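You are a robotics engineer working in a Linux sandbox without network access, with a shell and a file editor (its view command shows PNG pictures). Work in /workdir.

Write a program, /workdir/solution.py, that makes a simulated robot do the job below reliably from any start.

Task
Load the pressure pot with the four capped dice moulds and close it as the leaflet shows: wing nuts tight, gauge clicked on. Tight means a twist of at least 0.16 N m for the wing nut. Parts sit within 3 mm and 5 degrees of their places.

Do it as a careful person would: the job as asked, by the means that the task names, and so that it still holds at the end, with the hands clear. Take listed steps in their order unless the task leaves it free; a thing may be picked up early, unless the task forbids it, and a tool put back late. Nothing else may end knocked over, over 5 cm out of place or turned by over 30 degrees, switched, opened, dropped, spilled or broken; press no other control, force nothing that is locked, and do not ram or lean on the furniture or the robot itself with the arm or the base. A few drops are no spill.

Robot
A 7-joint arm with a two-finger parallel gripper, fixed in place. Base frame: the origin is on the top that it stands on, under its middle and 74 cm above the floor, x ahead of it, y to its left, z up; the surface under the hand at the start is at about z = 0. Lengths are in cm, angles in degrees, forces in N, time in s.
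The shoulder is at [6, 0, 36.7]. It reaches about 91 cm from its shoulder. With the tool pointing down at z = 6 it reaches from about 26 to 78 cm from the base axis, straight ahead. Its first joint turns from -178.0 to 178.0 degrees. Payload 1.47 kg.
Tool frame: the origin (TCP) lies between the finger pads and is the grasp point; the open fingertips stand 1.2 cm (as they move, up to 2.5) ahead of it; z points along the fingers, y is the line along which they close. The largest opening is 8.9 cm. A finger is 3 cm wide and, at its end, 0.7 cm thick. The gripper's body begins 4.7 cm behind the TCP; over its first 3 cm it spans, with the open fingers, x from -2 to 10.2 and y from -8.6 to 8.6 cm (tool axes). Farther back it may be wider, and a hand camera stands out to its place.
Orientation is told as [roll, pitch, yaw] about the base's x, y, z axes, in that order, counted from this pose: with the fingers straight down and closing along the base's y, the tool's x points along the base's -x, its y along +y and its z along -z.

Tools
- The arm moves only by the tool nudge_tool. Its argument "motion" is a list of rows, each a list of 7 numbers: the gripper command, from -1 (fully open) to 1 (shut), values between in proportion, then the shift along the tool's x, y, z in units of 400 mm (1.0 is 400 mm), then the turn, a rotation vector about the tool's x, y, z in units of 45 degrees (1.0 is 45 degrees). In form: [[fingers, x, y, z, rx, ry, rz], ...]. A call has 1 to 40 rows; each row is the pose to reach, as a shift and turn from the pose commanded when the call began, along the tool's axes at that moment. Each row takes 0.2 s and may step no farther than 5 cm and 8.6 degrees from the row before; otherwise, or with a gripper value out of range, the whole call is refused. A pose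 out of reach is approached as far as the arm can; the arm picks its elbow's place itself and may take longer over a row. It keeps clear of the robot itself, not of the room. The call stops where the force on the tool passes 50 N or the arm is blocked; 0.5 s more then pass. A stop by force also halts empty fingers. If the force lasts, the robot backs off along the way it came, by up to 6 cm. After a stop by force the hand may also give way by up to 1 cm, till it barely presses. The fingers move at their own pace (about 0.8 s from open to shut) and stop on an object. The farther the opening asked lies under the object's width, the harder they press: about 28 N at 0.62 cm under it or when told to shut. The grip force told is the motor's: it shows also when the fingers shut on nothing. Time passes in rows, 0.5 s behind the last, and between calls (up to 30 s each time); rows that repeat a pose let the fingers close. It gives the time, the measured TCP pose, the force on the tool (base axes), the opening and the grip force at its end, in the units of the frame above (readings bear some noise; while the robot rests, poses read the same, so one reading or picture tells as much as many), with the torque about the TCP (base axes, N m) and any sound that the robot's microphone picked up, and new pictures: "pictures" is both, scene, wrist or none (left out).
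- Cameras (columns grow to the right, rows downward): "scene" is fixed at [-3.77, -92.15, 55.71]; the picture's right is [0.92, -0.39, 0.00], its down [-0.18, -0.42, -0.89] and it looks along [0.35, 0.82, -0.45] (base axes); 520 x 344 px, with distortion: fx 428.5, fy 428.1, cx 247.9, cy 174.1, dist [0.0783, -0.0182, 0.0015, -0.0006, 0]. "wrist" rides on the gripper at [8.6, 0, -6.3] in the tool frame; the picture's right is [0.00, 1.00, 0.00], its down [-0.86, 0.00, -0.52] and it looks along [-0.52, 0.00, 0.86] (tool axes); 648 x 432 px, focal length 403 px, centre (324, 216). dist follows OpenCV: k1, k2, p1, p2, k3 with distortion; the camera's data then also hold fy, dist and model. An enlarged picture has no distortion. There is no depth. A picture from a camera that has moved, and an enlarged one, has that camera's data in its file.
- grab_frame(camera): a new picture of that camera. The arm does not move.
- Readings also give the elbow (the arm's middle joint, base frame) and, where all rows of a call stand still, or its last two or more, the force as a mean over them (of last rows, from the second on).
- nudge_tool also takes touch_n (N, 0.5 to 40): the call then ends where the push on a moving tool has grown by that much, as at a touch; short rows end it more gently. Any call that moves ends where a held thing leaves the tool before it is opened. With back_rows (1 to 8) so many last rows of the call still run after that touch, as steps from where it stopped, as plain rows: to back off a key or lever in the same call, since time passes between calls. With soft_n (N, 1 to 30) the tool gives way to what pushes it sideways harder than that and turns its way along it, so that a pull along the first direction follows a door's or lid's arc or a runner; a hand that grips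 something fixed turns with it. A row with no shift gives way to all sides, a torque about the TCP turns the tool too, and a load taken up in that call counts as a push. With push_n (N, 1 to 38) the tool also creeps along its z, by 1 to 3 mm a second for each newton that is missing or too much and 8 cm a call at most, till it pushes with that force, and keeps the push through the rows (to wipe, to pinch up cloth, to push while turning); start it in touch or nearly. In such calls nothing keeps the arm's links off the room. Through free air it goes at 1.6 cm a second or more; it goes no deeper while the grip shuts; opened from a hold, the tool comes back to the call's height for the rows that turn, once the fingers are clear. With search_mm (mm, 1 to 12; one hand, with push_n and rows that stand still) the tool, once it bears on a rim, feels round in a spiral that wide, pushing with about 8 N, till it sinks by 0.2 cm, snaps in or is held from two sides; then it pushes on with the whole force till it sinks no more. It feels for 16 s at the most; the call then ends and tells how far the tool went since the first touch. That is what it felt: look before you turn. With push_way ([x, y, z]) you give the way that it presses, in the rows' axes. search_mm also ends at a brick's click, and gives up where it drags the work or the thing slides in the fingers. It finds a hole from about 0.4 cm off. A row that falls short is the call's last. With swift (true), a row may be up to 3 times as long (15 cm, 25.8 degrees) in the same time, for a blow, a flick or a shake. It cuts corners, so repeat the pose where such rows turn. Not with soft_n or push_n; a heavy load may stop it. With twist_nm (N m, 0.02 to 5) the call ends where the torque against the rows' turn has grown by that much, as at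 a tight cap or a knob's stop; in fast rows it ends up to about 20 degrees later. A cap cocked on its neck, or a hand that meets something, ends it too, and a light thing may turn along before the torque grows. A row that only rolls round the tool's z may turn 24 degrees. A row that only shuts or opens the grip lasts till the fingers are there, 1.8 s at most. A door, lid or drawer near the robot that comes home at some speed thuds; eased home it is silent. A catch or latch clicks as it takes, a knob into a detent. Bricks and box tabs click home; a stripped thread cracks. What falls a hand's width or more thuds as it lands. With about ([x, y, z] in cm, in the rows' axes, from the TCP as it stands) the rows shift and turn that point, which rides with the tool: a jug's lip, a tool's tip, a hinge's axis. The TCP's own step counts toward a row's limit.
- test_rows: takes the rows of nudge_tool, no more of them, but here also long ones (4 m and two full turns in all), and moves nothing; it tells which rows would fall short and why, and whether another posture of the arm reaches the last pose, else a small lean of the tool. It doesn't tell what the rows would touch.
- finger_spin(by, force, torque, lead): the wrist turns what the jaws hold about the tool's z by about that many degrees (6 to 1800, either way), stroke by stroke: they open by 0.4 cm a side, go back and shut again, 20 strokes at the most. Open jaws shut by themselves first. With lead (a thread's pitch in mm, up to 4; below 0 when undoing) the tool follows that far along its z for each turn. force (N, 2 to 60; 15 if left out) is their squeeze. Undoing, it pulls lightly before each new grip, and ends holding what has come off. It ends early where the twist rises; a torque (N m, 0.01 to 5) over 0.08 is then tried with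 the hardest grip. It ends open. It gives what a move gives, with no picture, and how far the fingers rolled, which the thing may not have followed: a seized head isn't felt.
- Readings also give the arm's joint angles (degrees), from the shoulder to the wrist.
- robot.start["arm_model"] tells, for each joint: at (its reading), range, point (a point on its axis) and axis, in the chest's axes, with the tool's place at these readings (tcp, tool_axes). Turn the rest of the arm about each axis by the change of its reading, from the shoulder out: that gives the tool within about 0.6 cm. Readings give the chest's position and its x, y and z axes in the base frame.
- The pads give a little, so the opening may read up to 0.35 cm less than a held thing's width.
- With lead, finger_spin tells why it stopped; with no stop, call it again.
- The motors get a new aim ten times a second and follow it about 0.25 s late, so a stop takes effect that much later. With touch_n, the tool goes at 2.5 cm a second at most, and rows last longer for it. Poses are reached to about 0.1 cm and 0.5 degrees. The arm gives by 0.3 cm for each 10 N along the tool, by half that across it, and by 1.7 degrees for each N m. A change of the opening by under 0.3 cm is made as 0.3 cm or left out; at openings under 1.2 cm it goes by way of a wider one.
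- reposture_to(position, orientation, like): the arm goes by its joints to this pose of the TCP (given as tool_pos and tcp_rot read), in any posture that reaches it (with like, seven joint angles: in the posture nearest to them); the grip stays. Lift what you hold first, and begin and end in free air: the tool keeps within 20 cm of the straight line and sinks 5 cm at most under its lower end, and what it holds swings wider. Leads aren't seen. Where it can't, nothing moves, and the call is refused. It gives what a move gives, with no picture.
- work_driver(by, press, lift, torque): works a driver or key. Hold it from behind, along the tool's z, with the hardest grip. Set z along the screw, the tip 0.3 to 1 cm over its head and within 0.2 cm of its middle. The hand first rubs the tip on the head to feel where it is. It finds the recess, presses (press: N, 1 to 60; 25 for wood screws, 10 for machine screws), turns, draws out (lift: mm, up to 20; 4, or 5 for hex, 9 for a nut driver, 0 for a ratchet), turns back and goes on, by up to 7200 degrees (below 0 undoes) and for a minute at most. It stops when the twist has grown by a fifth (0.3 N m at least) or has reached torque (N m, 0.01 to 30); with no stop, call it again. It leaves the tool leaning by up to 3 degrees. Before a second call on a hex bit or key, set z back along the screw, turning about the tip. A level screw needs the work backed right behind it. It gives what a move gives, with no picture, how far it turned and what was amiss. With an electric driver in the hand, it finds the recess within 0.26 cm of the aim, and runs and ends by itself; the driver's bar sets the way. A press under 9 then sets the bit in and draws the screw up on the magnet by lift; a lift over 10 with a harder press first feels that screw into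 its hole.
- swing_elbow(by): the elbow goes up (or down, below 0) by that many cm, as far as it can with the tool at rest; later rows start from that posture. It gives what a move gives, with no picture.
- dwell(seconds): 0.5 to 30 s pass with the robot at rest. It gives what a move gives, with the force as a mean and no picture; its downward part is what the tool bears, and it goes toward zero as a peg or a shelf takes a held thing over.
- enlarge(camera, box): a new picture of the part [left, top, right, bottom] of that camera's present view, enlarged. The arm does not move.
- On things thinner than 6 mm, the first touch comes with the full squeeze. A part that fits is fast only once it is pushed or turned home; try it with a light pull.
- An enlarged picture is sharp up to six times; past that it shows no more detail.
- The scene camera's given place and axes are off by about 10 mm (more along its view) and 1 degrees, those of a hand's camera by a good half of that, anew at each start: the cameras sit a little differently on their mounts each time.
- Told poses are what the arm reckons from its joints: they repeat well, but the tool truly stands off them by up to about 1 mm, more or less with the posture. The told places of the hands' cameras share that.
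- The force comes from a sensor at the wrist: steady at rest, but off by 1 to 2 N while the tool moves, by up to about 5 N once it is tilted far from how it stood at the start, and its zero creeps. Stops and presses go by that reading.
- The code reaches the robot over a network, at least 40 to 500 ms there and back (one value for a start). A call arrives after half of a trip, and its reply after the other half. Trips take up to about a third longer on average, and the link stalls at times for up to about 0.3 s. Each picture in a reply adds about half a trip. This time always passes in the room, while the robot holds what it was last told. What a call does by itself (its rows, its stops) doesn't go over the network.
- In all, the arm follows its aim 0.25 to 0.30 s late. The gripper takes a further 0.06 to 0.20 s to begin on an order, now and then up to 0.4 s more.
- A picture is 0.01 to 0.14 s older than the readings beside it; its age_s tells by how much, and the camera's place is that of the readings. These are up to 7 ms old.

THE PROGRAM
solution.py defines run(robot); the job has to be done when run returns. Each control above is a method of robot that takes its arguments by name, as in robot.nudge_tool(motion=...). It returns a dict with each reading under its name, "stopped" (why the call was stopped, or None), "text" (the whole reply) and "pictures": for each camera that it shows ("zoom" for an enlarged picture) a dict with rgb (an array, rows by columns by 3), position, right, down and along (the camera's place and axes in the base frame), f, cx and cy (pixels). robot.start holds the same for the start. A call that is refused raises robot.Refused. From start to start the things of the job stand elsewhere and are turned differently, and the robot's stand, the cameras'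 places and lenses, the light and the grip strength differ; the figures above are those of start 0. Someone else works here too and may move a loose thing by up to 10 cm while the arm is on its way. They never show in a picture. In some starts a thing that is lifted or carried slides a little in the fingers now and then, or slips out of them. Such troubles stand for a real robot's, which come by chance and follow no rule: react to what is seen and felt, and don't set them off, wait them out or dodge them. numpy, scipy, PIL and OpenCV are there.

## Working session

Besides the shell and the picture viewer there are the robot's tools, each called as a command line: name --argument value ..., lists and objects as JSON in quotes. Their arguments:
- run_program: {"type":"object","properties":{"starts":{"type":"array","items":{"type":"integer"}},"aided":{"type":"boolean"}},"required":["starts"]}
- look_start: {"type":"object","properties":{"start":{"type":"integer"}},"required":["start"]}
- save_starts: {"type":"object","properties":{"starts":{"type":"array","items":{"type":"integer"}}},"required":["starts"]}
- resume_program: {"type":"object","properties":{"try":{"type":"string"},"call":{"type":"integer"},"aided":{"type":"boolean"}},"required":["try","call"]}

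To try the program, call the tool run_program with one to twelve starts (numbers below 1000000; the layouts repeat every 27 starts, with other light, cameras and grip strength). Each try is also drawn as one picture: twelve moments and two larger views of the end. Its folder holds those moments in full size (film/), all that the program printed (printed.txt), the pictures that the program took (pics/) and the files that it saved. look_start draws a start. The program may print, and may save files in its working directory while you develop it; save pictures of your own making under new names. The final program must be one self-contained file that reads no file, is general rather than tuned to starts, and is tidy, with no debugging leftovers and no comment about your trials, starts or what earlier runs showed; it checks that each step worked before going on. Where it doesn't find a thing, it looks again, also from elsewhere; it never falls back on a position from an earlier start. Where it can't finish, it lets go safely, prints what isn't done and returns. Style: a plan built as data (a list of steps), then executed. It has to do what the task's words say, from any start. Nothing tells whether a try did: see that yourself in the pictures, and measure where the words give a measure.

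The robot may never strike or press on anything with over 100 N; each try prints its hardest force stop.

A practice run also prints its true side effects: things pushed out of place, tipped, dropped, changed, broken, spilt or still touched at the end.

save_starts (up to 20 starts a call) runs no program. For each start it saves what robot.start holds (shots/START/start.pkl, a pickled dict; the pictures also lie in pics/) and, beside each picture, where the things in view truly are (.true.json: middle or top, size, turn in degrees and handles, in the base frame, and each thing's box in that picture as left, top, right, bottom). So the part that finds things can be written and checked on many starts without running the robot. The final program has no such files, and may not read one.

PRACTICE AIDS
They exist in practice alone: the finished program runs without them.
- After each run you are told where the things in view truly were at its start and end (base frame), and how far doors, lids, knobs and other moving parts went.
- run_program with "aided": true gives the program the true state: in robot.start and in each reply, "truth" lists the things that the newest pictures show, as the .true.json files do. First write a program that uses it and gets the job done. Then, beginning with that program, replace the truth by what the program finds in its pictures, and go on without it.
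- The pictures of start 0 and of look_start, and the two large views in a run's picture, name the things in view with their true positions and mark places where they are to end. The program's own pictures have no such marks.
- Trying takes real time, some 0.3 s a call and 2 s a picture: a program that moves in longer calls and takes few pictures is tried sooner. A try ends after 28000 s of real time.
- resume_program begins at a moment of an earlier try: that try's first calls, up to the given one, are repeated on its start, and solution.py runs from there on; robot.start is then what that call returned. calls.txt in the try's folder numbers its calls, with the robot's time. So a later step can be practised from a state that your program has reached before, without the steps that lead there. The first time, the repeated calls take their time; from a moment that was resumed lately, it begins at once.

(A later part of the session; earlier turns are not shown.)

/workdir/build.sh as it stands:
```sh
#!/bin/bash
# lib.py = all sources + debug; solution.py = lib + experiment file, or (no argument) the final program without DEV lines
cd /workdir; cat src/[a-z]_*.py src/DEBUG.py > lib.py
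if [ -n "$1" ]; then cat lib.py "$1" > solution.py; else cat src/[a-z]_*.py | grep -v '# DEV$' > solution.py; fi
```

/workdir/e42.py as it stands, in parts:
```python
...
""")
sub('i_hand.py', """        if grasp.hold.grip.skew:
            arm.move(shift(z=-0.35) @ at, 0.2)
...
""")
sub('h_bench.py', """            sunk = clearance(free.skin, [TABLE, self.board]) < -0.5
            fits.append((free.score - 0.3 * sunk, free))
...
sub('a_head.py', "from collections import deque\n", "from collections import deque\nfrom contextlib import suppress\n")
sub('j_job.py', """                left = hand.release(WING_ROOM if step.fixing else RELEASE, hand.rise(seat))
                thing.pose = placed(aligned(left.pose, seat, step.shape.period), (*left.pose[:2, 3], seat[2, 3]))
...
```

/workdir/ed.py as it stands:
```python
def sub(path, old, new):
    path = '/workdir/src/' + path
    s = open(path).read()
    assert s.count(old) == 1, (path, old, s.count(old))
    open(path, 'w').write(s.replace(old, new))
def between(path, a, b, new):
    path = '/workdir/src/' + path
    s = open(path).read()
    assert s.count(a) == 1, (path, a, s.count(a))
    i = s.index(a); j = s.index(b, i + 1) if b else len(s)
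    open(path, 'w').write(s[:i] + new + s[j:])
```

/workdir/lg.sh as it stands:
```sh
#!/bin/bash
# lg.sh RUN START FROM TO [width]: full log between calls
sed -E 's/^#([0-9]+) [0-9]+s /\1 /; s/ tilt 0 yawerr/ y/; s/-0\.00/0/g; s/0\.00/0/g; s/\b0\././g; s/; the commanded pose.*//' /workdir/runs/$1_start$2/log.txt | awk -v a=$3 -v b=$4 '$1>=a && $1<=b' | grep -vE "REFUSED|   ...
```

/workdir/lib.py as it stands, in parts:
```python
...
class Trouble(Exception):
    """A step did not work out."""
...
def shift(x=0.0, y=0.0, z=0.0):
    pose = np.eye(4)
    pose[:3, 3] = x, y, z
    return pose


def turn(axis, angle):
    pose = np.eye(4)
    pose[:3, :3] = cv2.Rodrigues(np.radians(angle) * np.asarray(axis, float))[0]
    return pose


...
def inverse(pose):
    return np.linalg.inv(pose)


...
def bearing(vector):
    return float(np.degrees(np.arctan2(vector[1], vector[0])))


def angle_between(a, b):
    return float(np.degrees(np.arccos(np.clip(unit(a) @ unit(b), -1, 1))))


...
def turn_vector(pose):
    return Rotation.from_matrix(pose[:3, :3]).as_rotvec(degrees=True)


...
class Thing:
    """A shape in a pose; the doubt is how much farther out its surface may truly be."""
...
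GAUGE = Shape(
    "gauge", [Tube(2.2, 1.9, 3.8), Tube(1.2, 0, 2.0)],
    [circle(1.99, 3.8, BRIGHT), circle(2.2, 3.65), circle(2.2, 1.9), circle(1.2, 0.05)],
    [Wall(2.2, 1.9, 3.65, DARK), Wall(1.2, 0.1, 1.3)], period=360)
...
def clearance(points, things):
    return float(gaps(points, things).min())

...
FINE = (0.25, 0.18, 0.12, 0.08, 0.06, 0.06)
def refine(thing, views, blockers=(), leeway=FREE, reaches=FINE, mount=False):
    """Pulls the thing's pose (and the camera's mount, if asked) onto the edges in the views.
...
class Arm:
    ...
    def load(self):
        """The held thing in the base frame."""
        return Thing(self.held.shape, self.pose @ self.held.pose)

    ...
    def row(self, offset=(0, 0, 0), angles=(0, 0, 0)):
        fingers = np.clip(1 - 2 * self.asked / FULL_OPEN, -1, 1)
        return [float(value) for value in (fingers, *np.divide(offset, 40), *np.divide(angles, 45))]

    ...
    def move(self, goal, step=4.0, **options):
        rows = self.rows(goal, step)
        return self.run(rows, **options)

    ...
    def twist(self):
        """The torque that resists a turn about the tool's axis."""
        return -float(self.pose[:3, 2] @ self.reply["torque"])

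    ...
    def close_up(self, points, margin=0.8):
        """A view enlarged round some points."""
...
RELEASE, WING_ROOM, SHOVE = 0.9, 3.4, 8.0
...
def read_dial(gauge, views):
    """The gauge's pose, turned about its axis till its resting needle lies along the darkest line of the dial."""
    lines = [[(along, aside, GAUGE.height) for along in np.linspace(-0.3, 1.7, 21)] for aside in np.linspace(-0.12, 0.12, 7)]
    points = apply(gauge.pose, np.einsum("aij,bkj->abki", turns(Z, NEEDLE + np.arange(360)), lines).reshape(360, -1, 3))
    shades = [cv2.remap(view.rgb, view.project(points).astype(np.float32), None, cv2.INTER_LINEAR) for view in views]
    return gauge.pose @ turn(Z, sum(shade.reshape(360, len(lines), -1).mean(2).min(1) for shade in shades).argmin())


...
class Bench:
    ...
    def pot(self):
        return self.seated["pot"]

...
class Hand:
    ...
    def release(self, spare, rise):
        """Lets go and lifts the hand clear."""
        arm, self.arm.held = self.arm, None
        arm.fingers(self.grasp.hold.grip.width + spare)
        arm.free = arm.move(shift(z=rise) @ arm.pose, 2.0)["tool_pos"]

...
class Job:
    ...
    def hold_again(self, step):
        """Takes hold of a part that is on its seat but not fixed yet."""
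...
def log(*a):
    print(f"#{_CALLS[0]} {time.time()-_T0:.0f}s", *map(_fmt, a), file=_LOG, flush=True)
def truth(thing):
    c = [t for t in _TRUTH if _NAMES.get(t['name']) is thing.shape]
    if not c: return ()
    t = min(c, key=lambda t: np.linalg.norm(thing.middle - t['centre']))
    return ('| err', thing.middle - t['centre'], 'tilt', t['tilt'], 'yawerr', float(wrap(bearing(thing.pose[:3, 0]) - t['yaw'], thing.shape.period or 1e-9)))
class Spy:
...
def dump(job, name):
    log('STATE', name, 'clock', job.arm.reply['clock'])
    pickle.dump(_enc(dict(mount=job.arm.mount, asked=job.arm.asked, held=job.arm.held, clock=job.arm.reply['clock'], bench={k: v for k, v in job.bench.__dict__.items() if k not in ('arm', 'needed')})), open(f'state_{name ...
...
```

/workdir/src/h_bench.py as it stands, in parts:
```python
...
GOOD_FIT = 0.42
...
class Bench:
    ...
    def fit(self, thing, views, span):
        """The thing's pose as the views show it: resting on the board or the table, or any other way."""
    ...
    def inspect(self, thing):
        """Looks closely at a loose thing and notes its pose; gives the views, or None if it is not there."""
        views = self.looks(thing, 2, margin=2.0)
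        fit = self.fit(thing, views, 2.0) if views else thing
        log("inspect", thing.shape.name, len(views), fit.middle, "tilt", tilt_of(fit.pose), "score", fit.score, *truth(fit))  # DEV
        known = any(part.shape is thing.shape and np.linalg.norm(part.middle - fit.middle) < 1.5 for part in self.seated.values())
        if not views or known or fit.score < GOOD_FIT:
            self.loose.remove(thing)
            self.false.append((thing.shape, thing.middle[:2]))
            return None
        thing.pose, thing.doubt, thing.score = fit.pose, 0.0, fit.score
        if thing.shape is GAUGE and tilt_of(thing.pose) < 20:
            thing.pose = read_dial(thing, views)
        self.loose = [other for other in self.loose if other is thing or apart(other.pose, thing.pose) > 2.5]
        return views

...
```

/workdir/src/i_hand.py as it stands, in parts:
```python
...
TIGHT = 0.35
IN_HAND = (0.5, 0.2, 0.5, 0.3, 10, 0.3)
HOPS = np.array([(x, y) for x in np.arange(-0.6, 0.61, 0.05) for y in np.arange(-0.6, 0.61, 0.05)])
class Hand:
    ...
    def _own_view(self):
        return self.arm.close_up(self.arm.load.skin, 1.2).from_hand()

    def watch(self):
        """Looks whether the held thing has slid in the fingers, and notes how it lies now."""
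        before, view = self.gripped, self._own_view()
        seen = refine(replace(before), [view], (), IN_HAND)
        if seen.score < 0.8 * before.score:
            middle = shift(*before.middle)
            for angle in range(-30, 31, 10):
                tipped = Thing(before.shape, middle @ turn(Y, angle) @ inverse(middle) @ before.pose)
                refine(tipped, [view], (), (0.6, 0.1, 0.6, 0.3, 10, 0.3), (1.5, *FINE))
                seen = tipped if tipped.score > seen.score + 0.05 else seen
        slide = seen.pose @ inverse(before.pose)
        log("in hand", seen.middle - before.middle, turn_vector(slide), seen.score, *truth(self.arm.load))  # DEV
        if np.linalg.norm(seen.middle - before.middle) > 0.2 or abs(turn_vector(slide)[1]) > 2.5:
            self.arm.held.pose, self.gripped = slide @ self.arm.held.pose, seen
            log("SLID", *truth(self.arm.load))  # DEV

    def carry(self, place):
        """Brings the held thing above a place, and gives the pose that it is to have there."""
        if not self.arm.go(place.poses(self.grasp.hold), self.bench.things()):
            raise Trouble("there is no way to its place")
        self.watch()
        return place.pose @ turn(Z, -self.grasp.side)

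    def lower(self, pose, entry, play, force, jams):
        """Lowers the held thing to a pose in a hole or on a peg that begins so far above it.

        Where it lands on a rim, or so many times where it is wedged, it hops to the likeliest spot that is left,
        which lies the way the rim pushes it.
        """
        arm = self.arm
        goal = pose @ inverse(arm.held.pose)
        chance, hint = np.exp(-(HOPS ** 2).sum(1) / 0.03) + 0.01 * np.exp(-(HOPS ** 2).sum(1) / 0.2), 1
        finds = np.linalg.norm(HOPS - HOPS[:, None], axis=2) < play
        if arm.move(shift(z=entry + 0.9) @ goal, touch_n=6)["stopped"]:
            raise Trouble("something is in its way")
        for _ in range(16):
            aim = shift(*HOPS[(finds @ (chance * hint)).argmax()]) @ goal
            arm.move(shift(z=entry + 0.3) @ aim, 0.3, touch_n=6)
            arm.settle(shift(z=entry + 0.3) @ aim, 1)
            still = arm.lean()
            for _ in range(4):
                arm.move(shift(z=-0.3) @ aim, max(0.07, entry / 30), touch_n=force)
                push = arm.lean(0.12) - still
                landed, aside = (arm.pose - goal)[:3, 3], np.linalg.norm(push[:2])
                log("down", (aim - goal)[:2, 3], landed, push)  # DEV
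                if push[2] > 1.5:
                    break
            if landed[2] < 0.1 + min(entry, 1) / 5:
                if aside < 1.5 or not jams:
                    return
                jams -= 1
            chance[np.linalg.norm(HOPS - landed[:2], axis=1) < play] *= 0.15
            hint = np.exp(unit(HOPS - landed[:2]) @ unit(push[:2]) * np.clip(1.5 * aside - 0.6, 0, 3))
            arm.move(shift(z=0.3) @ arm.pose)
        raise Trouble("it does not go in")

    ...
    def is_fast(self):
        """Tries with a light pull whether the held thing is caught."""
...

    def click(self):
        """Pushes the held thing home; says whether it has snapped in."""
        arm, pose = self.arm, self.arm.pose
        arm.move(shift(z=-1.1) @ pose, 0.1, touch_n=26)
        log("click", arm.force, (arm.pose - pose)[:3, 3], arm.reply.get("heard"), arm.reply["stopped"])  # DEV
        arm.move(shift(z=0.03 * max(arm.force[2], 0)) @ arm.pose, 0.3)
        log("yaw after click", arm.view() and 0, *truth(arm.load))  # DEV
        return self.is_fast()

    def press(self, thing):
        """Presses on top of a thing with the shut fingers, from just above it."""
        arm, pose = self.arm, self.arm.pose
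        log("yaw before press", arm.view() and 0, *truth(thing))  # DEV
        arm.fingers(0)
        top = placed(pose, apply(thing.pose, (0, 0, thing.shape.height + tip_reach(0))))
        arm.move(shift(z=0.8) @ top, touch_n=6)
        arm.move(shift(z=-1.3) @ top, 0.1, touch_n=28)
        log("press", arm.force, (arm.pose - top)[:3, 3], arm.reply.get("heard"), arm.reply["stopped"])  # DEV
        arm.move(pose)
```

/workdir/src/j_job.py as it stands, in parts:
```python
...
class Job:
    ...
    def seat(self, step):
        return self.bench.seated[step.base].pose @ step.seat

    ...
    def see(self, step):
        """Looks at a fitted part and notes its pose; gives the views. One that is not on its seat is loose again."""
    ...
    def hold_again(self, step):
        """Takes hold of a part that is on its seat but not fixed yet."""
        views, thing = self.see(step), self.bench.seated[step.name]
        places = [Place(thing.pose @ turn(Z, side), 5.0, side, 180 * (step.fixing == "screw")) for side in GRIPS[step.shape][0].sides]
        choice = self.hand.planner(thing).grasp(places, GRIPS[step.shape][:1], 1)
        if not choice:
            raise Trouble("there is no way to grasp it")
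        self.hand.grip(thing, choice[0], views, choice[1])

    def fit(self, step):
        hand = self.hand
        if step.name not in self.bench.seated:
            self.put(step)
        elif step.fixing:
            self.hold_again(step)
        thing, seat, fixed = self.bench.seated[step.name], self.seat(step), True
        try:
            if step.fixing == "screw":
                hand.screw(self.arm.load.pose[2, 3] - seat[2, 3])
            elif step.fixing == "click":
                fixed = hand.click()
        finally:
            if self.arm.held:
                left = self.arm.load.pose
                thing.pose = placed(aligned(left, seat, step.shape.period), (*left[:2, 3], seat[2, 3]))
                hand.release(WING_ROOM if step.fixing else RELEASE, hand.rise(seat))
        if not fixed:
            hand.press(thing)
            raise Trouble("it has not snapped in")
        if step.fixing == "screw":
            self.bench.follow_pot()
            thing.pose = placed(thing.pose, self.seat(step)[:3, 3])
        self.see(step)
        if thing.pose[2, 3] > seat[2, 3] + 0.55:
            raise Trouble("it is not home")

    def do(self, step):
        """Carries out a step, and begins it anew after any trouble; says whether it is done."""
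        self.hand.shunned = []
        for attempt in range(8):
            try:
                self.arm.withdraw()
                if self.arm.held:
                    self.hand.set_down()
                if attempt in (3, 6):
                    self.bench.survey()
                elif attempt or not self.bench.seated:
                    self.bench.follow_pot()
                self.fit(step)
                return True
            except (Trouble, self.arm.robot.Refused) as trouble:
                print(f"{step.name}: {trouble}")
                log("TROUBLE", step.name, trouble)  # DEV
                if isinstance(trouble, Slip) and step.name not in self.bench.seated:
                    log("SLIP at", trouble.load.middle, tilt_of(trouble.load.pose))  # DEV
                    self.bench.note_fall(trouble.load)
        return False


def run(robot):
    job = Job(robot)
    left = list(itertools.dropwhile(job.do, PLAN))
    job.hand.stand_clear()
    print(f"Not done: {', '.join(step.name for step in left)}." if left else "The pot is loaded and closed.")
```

```bash
cd /workdir && python - <<'E'
import re,glob,numpy as np,collections
D=collections.defaultdict(list)
for f in glob.glob('runs/02[5-9]_*/log.txt')+glob.glob('runs/03*/log.txt'):
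    for l in open(f):
        m=re.search(r'inspect (.*?) (\d) \[(.*?)\] tilt ([\d.]+) score ([\d.]+) \| err \[(.*?)\]',l)
        if m and m[2]!='0':
            e=np.linalg.norm(np.array(m[6].split(),float)); D[m[1],e<1].append((float(m[5]),f[5:-8]))
for k,v in sorted(D.items()):
    s=sorted(v); print(k,len(s),s[:5] if k[1] else s[-6:])
E
./lg.sh 031 17 660 900 170 | grep -v "travel\|fits\|stroke\|creep"
```

```text
('cap', np.False_) 5 [(0.07, '027_start4'), (0.08, '031_start18'), (0.08, '031_start18'), (0.08, '031_start18'), (0.13, '031_start26')]
('cap', np.True_) 125 [(0.31, '027_start4'), (0.54, '027_start7'), (0.55, '028_start4'), (0.59, '027_start2'), (0.59, '031_start16')]
('carrier', np.False_) 1 [(0.36, '031_start19')]
('carrier', np.True_) 27 [(0.52, '031_start16'), (0.52, '031_start26'), (0.53, '031_start16'), (0.54, '031_start13'), (0.54, '031_start16')]
('cover', np.True_) 22 [(0.38, '031_start14'), (0.51, '031_start10'), (0.51, '031_start26'), (0.52, '031_start17'), (0.53, '031_start9')]
('gauge', np.True_) 16 [(0.64, '027_start11'), (0.65, '027_start5'), (0.66, '027_start3'), (0.67, '027_start4'), (0.68, '031_start25')]
('mould', np.False_) 3 [(0.05, '027_start7'), (0.08, '027_start7'), (0.09, '031_start13')]
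('mould', np.True_) 105 [(0.18, '031_start10'), (0.52, '027_start2'), (0.54, '027_start7'), (0.59, '027_start7'), (0.59, '031_start10')]
('wing nut', np.False_) 15 [(0.38, '031_start26'), (0.4, '031_start26'), (0.4, '031_start26'), (0.42, '031_start26'), (0.53, '029_start15'), (0.59, '027_start3')]
('wing nut', np.True_) 216 [(0.13, '027_start3'), (0.49, '031_start17'), (0.5, '027_start7'), (0.53, '027_start7'), (0.53, '031_start13')]
663 down [-.15 0] [-.13 .05 .48] [.37 -.09 2.24]
669 down [-.05 -.15] [-.04 -.14 .50] [.67 -.82 1.82]
675 down [.10 -.20] [.03 -.14 .54] [-.70 2.33 2.50]
681 down [.10 .15] [.14 0 1.81] [.13 -.93 1.62]
687 down [-.20 -.15] [-.16 -.06 .62] [.14 .48 2.00]
693 down [.15 .15] [.09 .07 1.86] [-1.57 -.89 .95]
695 down [.15 .15] [.07 .12 .76] [-1.38 -.80 .38]
697 down [.15 .15] [.09 .10 .70] [-1.28 -.71 -.10]
699 down [.15 .15] [.13 .03 .61] [-1.63 .19 1.35]
705 down [-.20 .10] [-.20 .03 1.26] [2.29 -.13 1.39]
707 down [-.20 .10] [-.16 .04 .59] [1.37 -.43 1.25]
709 down [-.20 .10] [-.17 0 .53] [1.39 -1.00 2.77]
715 down [.15 -.20] [.09 -.08 .70] [-1.17 .55 .82]
717 down [.15 -.20] [.08 -.09 .68] [-1.15 1.88 2.40]
723 down [.05 .20] [-.01 .17 .55] [-2.76 -1.16 2.20]
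729 down [-.20 .15] [-.17 .11 1.32] [-.84 .13 1.57]
735 down [.15 .20] [.03 .24 1.93] [.20 1.12 2.35]
741 down [.15 .20] [.09 .18 2.14] [-1.89 -.61 .32]
743 down [.15 .20] [.14 .24 1.06] [-1.52 -.30 .80]
745 down [.15 .20] [.15 .22 .96] [-1.62 -.06 1.14]
747 down [.15 .20] [.15 .18 .89] [-.85 -.65 1.26]
753 down [-.10 -.25] [.01 -.08 .99] [1.13 1.73 2.45]
754 TROUBLE cover it does not go in
767 in hand [-.07 -.01 .60] [.12 -.98 0] .64 | err [-.08 -.03 .57] tilt 1 yawerr -.14
767 SLID | err [-.01 -.04 -.02] tilt 1 yawerr -.14
780 pot [26.57 -9.97 1.00] -89.91 .78 moved [.05 .03] .08 mount [-.42 .48 .51] [-.06 .05 .10] | err [-.03 .03 -.05] y .09
788 inspect cover 2 [31.80 21.93 3.45] tilt 0 score .55 | err [.10 .03 -.05] y .29
797 hover [-.10 .01 0] .59 | err [0 .03 -.05] y .36
800 grip 2.80 24.80 [-.58 .45 .65] [-.02 0 .05]
801 gripped [.05 0 .01] [-.29 0 .05] .69 | err [.09 .02 -.06] y .20
808 in hand [.03 -.01 .01] [-.01 .22 .01] .63 | err [.04 -.09 .03] y .20
814 down [0 0] [-.01 .05 -.01] [-.23 -.24 2.15]
825 check cover [-.10 -.02 -.15] [.12 -.26 -.27] .65 | err [-.05 .04 -.18] y -.18
825 ===== wing nut 1
833 inspect wing nut 2 [20.32 -24.40 2.10] tilt 0 score .67 | err [.02 0 0] y .28
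833 REGRASP 3.95 175.00 0
840 hover [.03 -.01 0] .78 | err [.05 -.01 0] y .88
843 grip 3.92 16.00 [-.75 .16 .43] [.02 .01 0]
844 gripped [-.09 -.03 .06] [-.06 .80 .01] .77 | err [.06 -.02 -.01] tilt 1 yawerr -.23
847 STOPPED reposture_to the held thing left the tool
847 TROUBLE wing nut 1 it has slipped out of the fingers
847 SLIP at [22.48 -25.88 7.76] 3.34
857 pot [26.62 -9.89 8.82] -90.01 .71 moved [.06 -.01] .17 mount [-.42 .48 .51] [-.06 .05 .10] | err [.02 .01 -.03] y -.01
866 inspect wing nut 2 [22.14 -25.32 4.55] tilt .78 score .07 | err [.14 5.38 2.85] tilt 121 yawerr -22.65
872 inspect wing nut 2 [12.00 -51.00 1.56] tilt 50.40 score .71 | err [0 0 .06] tilt 46 yawerr -.73
872 REGRASP .38 160 0
881 hover [-.12 -.01 0] .88 | err [-.12 0 .06] tilt 46 yawerr -.84
887 grip .40 25.30 [-.58 .13 -.17] [-.04 -.08 .02]
888 gripped [.04 -.01 -.14] [-.14 6.50 .17] .72 | err [.05 .07 -.07] tilt 46 yawerr -1.61
896 in hand [-.09 .01 .12] [-.08 .61 .11] .72 | err [-.06 -.03 -.09] tilt 5 yawerr .03
```

```bash
cd /workdir && python - <<'E'
import re,glob,collections
for f in sorted(glob.glob('runs/031*/log.txt')+glob.glob('runs/029*/log.txt')):
    out=[];w=None
    for l in open(f):
        m=re.search(r' grip ([\d.]+)',l)
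        if m: w=float(m[1]); out.append(('skew' if rg and rg=='3.95' else 'tips' if rg=='4.00' and 0 else f'{w:.1f}')+('r' if rg else '')); rg=None
        m=re.search(r'REGRASP ([\d.]+)',l)
        if m: rg=m[1]
        if '=====' in l: rg=None
        if 'SLIP at' in l: out[-1]+='!SLIP'
        if 'SLID' in l: out[-1]+='~'
    print(f[5:-8],' '.join(out))
E
./lg.sh 031 18 225 275 150 | grep -v "travel\|fits"; ./lg.sh 031 18 950 1060 150 | grep -v "travel\|fits"
```

```text
029_start10 3.9r
029_start14 3.8r skewr skewr
029_start15 3.8r 3.9r 4.0r~ skewr skewr
029_start16 3.9r
029_start2 4.0r skewr
029_start20 3.8r 4.0r skewr skewr
029_start23 skewr
029_start25 3.9r skewr
029_start26 4.0r skewr
029_start8 3.8r~
031_start10 1.8 3.9 3.9!SLIP 3.8 3.9!SLIP 3.9 3.8r~ 3.9 3.8 3.8 3.9 3.9 2.8 1.7 skewr 1.7 skewr~ 1.7 1.7 4.4~
031_start13 1.8 3.8 3.8 3.8 3.8 3.8 3.8 3.8 3.8 2.8 1.7 1.7 1.7 1.7 4.4
031_start14 1.8 3.9 3.9 3.9 3.9 3.9 3.8 3.9 3.8 2.8 1.7 skewr 1.7 1.7 1.7 skewr 1.7 1.7 1.7 1.7 4.4
031_start15 1.8 3.9 3.9 3.9 3.9 3.9 3.9 3.9 3.8 2.8 1.7 1.7 4.0r~ skewr 1.7 skewr 1.7 4.4
031_start16 1.8 1.8 1.8!SLIP 1.8 1.8 1.8 3.9~ 3.9 3.9 3.9 3.9 3.9 3.9 3.9 3.9 3.8~ 2.8!SLIP 2.8~ 1.7 1.7 1.7 1.7 1.7 4.4 4.3
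031_start17 1.8 3.9 3.9 3.9 3.9 3.9 3.9 3.9 3.9~ 2.8~~ 2.8 skewr!SLIP 0.4r 1.7 skewr 1.7 skewr 1.7!SLIP skewr 1.7 4.0r!SLIP skewr 1.7 4.3 4.4
031_start18 1.8 3.9 3.9 3.9 3.9 3.9 3.9 3.8 3.9!SLIP 3.9 3.8r 3.8r!SLIP 3.8 2.8 1.7~~ 1.7 1.7 1.7 skewr 1.7 4.4
031_start19 1.8 3.9 3.9 3.9 3.9 3.8 3.9 3.8 3.9 2.8 1.7 skewr 1.7 skewr 1.7 1.7 4.4
031_start20 1.8 3.9 3.9 3.9 3.9 3.8 3.8 3.9 3.8 2.8 1.7 skewr 1.7 0.4r 1.7 4.0r skewr 1.7 4.4
031_start25 1.8 3.9 3.9 3.9 3.9 3.9 3.9 3.9 3.9 2.8 1.7 skewr 1.7 skewr 1.7 1.7 4.4
031_start26 1.8 3.9 3.9 3.9 3.9 3.9~ 3.8 3.9 3.9 3.9 3.8 2.8 1.7 skewr!SLIP 4.0r!SLIP skewr 1.7 4.0r skewr!SLIP 1.7
031_start9 1.8 3.9 3.9 3.9 3.9 3.9 3.9 3.8 3.8 3.9 2.8 1.7 1.7 skewr 1.7 1.7 4.4
229 grip 3.89 16.90 [.45 -.53 0] [.02 .01 .04]
230 gripped [-.29 -.04 .17] [-.03 -.76 0] .71 | err [-.05 .07 .01] y -.12
238 in hand [.05 0 .01] [-.01 -.42 .02] .66 | err [.03 .10 .07] y 6.43
239 base [0 .14 0] .59 | err [.13 .08 0] y -.44
245 down [0 0] [.08 -.05 .73] [-.78 .92 3.99]
250 down [-.05 .10] [-.06 .07 .46] [-.25 .13 .31]
252 down [-.05 .10] [-.03 .08 .05] [-.36 .22 3.65]
263 check mould 3 [-.20 -.02 -.03] [.03 .02 -6.21] .79 | err [.06 .03 -.03] y .35
270 check mould 3 [-.21 -.03 -.05] [.19 .01 -6.08] .70 | err [.05 .03 -.05] y .48
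270 TROUBLE mould 3 it does not sit in its place
958 in hand [-1.06 .09 .31] [.09 32.49 0] .56 | err [.11 -.02 -.01] y -8.00
958 SLID | err [.90 -.69 -.28] y -8.09
959 base [.04 -.13 0] .84 | err [.06 -.05 -.06] y .18
965 down [0 0] [.06 .01 .58] [.06 .92 3.60]
971 down [-.10 .10] [-.04 .09 .60] [-.58 1.03 4.00]
977 down [-.15 .10] [-.07 .10 .56] [-.66 .78 4.00]
983 down [-.15 -.05] [-.09 -.13 .65] [-.22 2.67 4.61]
988 down [.05 .25] [.10 .18 .58] [-1.38 0 3.39]
994 down [-.25 .05] [-.31 .08 .55] [-1.63 1.02 3.92]
1000 down [-.40 .20] [-.43 .23 .38] [-1.40 .68 3.56]
1006 down [.15 -.15] [.22 -.17 .49] [1.88 1.49 2.92]
1012 down [.30 .05] [.27 .02 .55] [-.92 -1.45 2.66]
1017 down [.05 -.15] [.18 -.18 .47] [1.38 1.80 1.95]
1023 down [.25 .15] [.16 .12 .44] [-2.34 -.95 3.72]
1029 down [-.15 -.10] [-.05 -.07 .46] [.02 2.47 4.76]
1035 down [-.10 .25] [-.06 .24 .33] [-1.62 .40 4.28]
1041 down [-.20 .25] [-.15 .24 .33] [-1.26 .53 4.84]
1047 down [-.25 -.05] [-.16 -.04 .46] [-.31 1.25 3.60]
1053 down [.10 .35] [.06 .37 .40] [-1.81 .46 3.80]
1054 TROUBLE wing nut 1 it does not go in
```

```bash
cd /workdir && python - <<'E'
from ed import *
sub('i_hand.py','IN_HAND = (0.5, 0.2, 0.5, 0.3, 10, 0.3)','IN_HAND = (0.5, 0.2, 0.5, 0.3, 10, 10)')
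between('i_hand.py','''    def watch(self):''','''    def carry(''','''    def watch(self):
        """Looks whether the held thing has slid in the fingers; if so, notes how it lies now."""
        before, view = self.gripped, self._own_view()
        seen = refine(replace(before), [view], (), IN_HAND)
        if seen.score < 0.8 * before.score:
            middle = shift(*before.middle)
            for tip, spin in sorted(itertools.product(range(-30, 31, 10), (0, -9, 9)), key=np.linalg.norm):
                other = Thing(before.shape, middle @ turn(Y, tip) @ turn(Z, spin) @ inverse(middle) @ before.pose)
                refine(other, [view], (), (0.6, 0.1, 0.6, 0.3, 10, 10), (1.5, *FINE))
                seen = other if other.score > seen.score + 0.05 else seen
        slide = seen.pose @ inverse(before.pose)
        slid = np.linalg.norm(seen.middle - before.middle) > 0.2 or np.abs(turn_vector(slide)).max() > 2.5
        log("in hand", seen.middle - before.middle, turn_vector(slide), seen.score, *truth(self.arm.load))  # DEV
        if slid:
            self.arm.held.pose, self.gripped = slide @ self.arm.held.pose, seen
            log("SLID", *truth(self.arm.load))  # DEV
        return slid

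''')
between('i_hand.py','''        arm = self.arm
        goal = pose @ inverse(arm.held.pose)''','''            aim = shift(*HOPS''','''        arm, finds = self.arm, np.linalg.norm(HOPS - HOPS[:, None], axis=2) < play
        for hop in range(16):
            if hop % 5 == 3:
                arm.move(shift(z=2) @ arm.pose, 1.0)
            if not hop or hop % 5 == 3 and self.watch():
                goal = pose @ inverse(arm.held.pose)
                chance, hint = np.exp(-(HOPS ** 2).sum(1) / 0.03) + 0.01 * np.exp(-(HOPS ** 2).sum(1) / 0.2), 1
                if arm.move(shift(z=entry + 0.9) @ goal, touch_n=6)["stopped"]:
                    raise Trouble("something is in its way")
''')
sub('i_hand.py','0.1 + min(entry, 1) / 5:','0.1 + entry / 5:')
between('i_hand.py','''    def click(self):''','''    def press(''','''    def face(self, seat):
        """Turns the held gauge on its coupling till its dial reads as its seat wants it."""
        arm = self.arm
        self.watch()
        dial = read_dial(arm.load, [arm.close_up(arm.load.skin, 1.2)])
        off = bearing((inverse(seat) @ dial)[:3, 0])
        log("face", off, *truth(Thing(GAUGE, dial)))  # DEV
        if abs(off) > 2:
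            arm.run([arm.row(angles=share * off * Z) for share in np.linspace(0.05, 1, 20)], twist_nm=0.3)
            log("faced", arm.view() and arm.twist(), *truth(Thing(GAUGE, seat)))  # DEV

    def click(self, seat):
        """Pushes the held gauge home; says whether it has snapped in."""
        arm = self.arm
        self.face(seat)
        pose = arm.pose
        arm.move(shift(z=-1.1) @ pose, 0.1, touch_n=26)
        log("click", arm.force, (arm.pose - pose)[:3, 3], arm.reply.get("heard"), arm.reply["stopped"])  # DEV
        arm.move(shift(z=0.03 * max(arm.force[2], 0)) @ arm.pose, 0.3)
        fast = self.is_fast()
        if not fast:
            self.face(seat)
        return fast

''')
sub('i_hand.py','''        log("yaw before press", arm.view() and 0, *truth(thing))  # DEV
''','')
sub('j_job.py','fixed = hand.click()','fixed = hand.click(seat)')
sub('j_job.py','''        self.see(step)
        if thing.pose[2, 3] > seat[2, 3] + 0.55:
            raise Trouble("it is not home")
''','''        views = self.see(step)
        if thing.pose[2, 3] > seat[2, 3] + 0.55:
            raise Trouble("it is not home")
        if step.shape is GAUGE and angle_between(read_dial(thing, views)[:3, 0], seat[:3, 0]) > 4:
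            log("dial", *truth(Thing(GAUGE, read_dial(thing, views))))  # DEV
            raise Trouble("its dial is askew")
''')
sub('j_job.py','for attempt in range(8):','for attempt in range(12):')
sub('j_job.py','if attempt in (3, 6):','if attempt % 4 == 3:')
sub('h_bench.py','''        if not views or known or fit.score < GOOD_FIT:''','''        if not views or known or fit.score < GOOD_FIT or clearance(fit.skin, self.seated.values()) < -0.5:''')
E
./lg.sh 031 19 740 830 170 | grep -v "travel\|fits";  ./lg.sh 031 13 60 260 150 | grep  "TROUBLE\|check\|down\|in hand\|base";  ./lg.sh 031 9 180 240 150 | grep  "TROUBLE\|check\|down\|in hand\|base"; grep -h TROUBLE runs/031_start{10,13,9,19,20,25,15}/log.txt | cut -c1-100
```

```text
740   creep .06 1.68 111.90
741   creep .05 1.60 95.60
742   creep .48 1.64 93.90
753 pot [26.68 -10.03 8.82] -89.97 .77 moved [.09 -.01] .14 mount [-.47 .15 -.51] [-.17 -.10 .62] | err [.08 -.03 -.03] y .03
760 check wing nut 1 [-.03 -.07 -.01] [-.44 -.49 25.28] .78 | err [.05 0 .01] y -.63
760 ===== wing nut 2
768 inspect wing nut 2 [10.97 -48.17 1.10] tilt 0 score .69 | err [.07 .03 0] y .39
773 hover [0 -.04 0] .81 | err [.07 -.01 0] y .26
775 TROUBLE wing nut 2 the fingers met something
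786 pot [26.68 -10.03 8.81] -90.13 .77 moved [0 0] -.16 mount [-.47 .15 -.51] [-.17 -.10 .62] | err [.08 -.03 -.04] y -.13
795 inspect wing nut 2 [10.95 -48.18 1.10] tilt 0 score .70 | err [.05 .02 0] y .16
801 hover [-.06 .01 0] .78 | err [-.01 .03 0] y .42
803 TROUBLE wing nut 2 the fingers met something
812 pot [26.68 -10.02 8.81] -90.09 .76 moved [0 0] .04 mount [-.47 .15 -.51] [-.17 -.10 .62] | err [.08 -.02 -.04] y -.09
821 inspect wing nut 2 [10.98 -48.20 1.10] tilt 0 score .71 | err [.08 0 0] y .12
821 REGRASP 3.95 175.00 0
826 hover [-.02 .03 0] .74 | err [.06 .04 0] y .84
829 grip 3.93 22.20 [-.13 -.07 -.01] [.02 -.01 .04]
830 gripped [-.07 -.06 .04] [.11 -1.56 -.11] .74 | err [.07 0 0] y -.89
88 in hand [0 .01 .01] [-.04 -.09 .01] .46 | err [.06 .04 .02] y .10
89 base [.03 0 0] .64 | err [.04 0 -.05] y -.02
94 down [0 0] [.03 -.04 -.01] [-.47 -.19 5.11]
103 check carrier [.08 .06 -.06] [-.23 .23 -.01] .53 | err [-.01 .01 -.06] y -.03
117 TROUBLE mould 1 it is no longer where it was
161 in hand [0 .02 .05] [-.03 -1.12 .01] .63 | err [-.01 -.02 .04] y -.22
162 base [-.04 .09 0] .58 | err [-.02 .10 0] y -.19
168 down [0 0] [.03 -.02 .39] [-.07 -.16 -.07]
170 down [0 0] [-.03 -.03 .01] [-.32 .21 3.97]
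179 check mould 1 [-.14 -.03 .01] [.24 1.41 .43] .63 | err [-.02 -.01 .01] y .25
211 in hand [-.03 -.01 .06] [.03 1.10 0] .65 | err [0 .09 -.11] tilt 1 yawerr -.22
212 base [-.14 .11 0] .51 | err [-.02 .02 0] y -.19
218 down [0 0] [.05 -.01 .47] [.76 .94 2.80]
223 down [.05 .15] [.05 .15 -.06] [.47 .42 3.12]
235 check mould 2 [-.17 -.03 -.03] [1.93 -.15 -.28] .62 | err [-.03 -.01 -.03] y -.47
249 TROUBLE mould 3 the fingers met something
182 in hand [-.05 -.03 .11] [-.03 -.93 .01] .62 | err [.04 .02 .04] tilt 2 yawerr 9.30
183 base [-.15 -.10 0] .59 | err [-.01 -.17 0] y .24
189 down [0 0] [.02 .08 .53] [.97 .79 .02]
191 down [0 0] [.04 .09 .25] [2.33 2.23 1.07]
193 down [0 0] [.04 .09 .08] [1.99 2.46 4.43]
199 down [.15 .15] [.15 .18 .07] [-.17 .67 3.47]
221 check mould 2 [-.04 .08 -.11] [2.44 -.23 -9.73] .54 | err [-.05 0 -.12] y .50
229 check mould 2 [-.04 -.01 -.12] [-.04 -.02 -9.97] .62 | err [-.08 -.01 -.12] y .27
229 TROUBLE mould 2 it does not sit in its place
#183 598s TROUBLE mould 2 it has slipped out of the fingers
#255 762s TROUBLE mould 3 it has slipped out of the fingers
#117 365s TROUBLE mould 1 it is no longer where it was
#249 687s TROUBLE mould 3 the fingers met something
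#229 578s TROUBLE mould 2 it does not sit in its place
#73 294s TROUBLE carrier it is no longer where it was
#775 1848s TROUBLE wing nut 2 the fingers met something
#803 1892s TROUBLE wing nut 2 the fingers met something
#671 1850s TROUBLE wing nut 2 there is no way to grasp it
```

```bash
cd /workdir && awk '$1=="#774"||$1=="#775"||$1=="#802"||$1=="#803"' runs/031_start19/log.txt | cut -c1-200; grep -E "^ *(774|775|776|802|803|804)\b" runs/031_start19/calls.txt | cut -c1-330;  grep -E "^ *(248|249|250)\b" runs/031_start13/calls.txt | cut -c1-330; ./lg.sh 031 13 235 262 150
```

```text
#775 1848s TROUBLE wing nut 2 the fingers met something
#803 1892s TROUBLE wing nut 2 the fingers met something
774 1361.7 s enlarge
775 1364.5 s reposture_to
776 1365.6 s reposture_to
802 1408.2 s reposture_to
803 1409.4 s dwell
804 1409.7 s enlarge
248 400.2 s reposture_to
249 401.2 s dwell
250 401.3 s grab_frame
235 check mould 2 [-.17 -.03 -.03] [1.93 -.15 -.28] .62 | err [-.03 -.01 -.03] y -.47
235 ===== mould 3
242   fits [(.78, .78, 0), (.98, .78, 0)]
242 inspect mould 2 [18.52 29.53 2.50] tilt 0 score .78 | err [.02 .03 0] y -.36
247 hover [.02 0 0] .89 | err [.04 .02 0] y -.35
249 TROUBLE mould 3 the fingers met something
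259 pot [26.51 -9.94 1.00] -90.16 .80 moved [-.05 .07] .01 mount [-.25 .68 .42] [.82 .19 -.12] | err [.01 .06 -.05] y -.16
```

```bash
cd /workdir && cat > x6.py <<'E'

_run, _do = run, Job.do
def _logged(job, step):
    log('=====', step.name)
    ok = _do(job, step)
    dump(job, step.name.replace(' ', ''))
    if ok and step.shape is GAUGE and job.bench.pot.pose[1, 3] > 15:
        log('EXPERIMENT')
        job.hold_again(step); arm = job.arm
        arm.run([arm.row(angles=s * 12 * Z) for s in np.linspace(0.05, 1, 20)], twist_nm=0.3)
        log('turned', arm.reply['stopped'], arm.twist(), arm.view() and 0, *truth(job.bench.seated['gauge']))
        job.hand.release(WING_ROOM, 5)
        ok = _do(job, step)
    return ok
Job.do = _logged
def run(robot):
    _run(Spy(robot))
    import resource; log('END cpu', time.process_time(), 'MB', resource.getrusage(resource.RUSAGE_SELF).ru_maxrss // 1024)
E
./build.sh x6.py && python -c "import solution"
```

```text
(no output)
```

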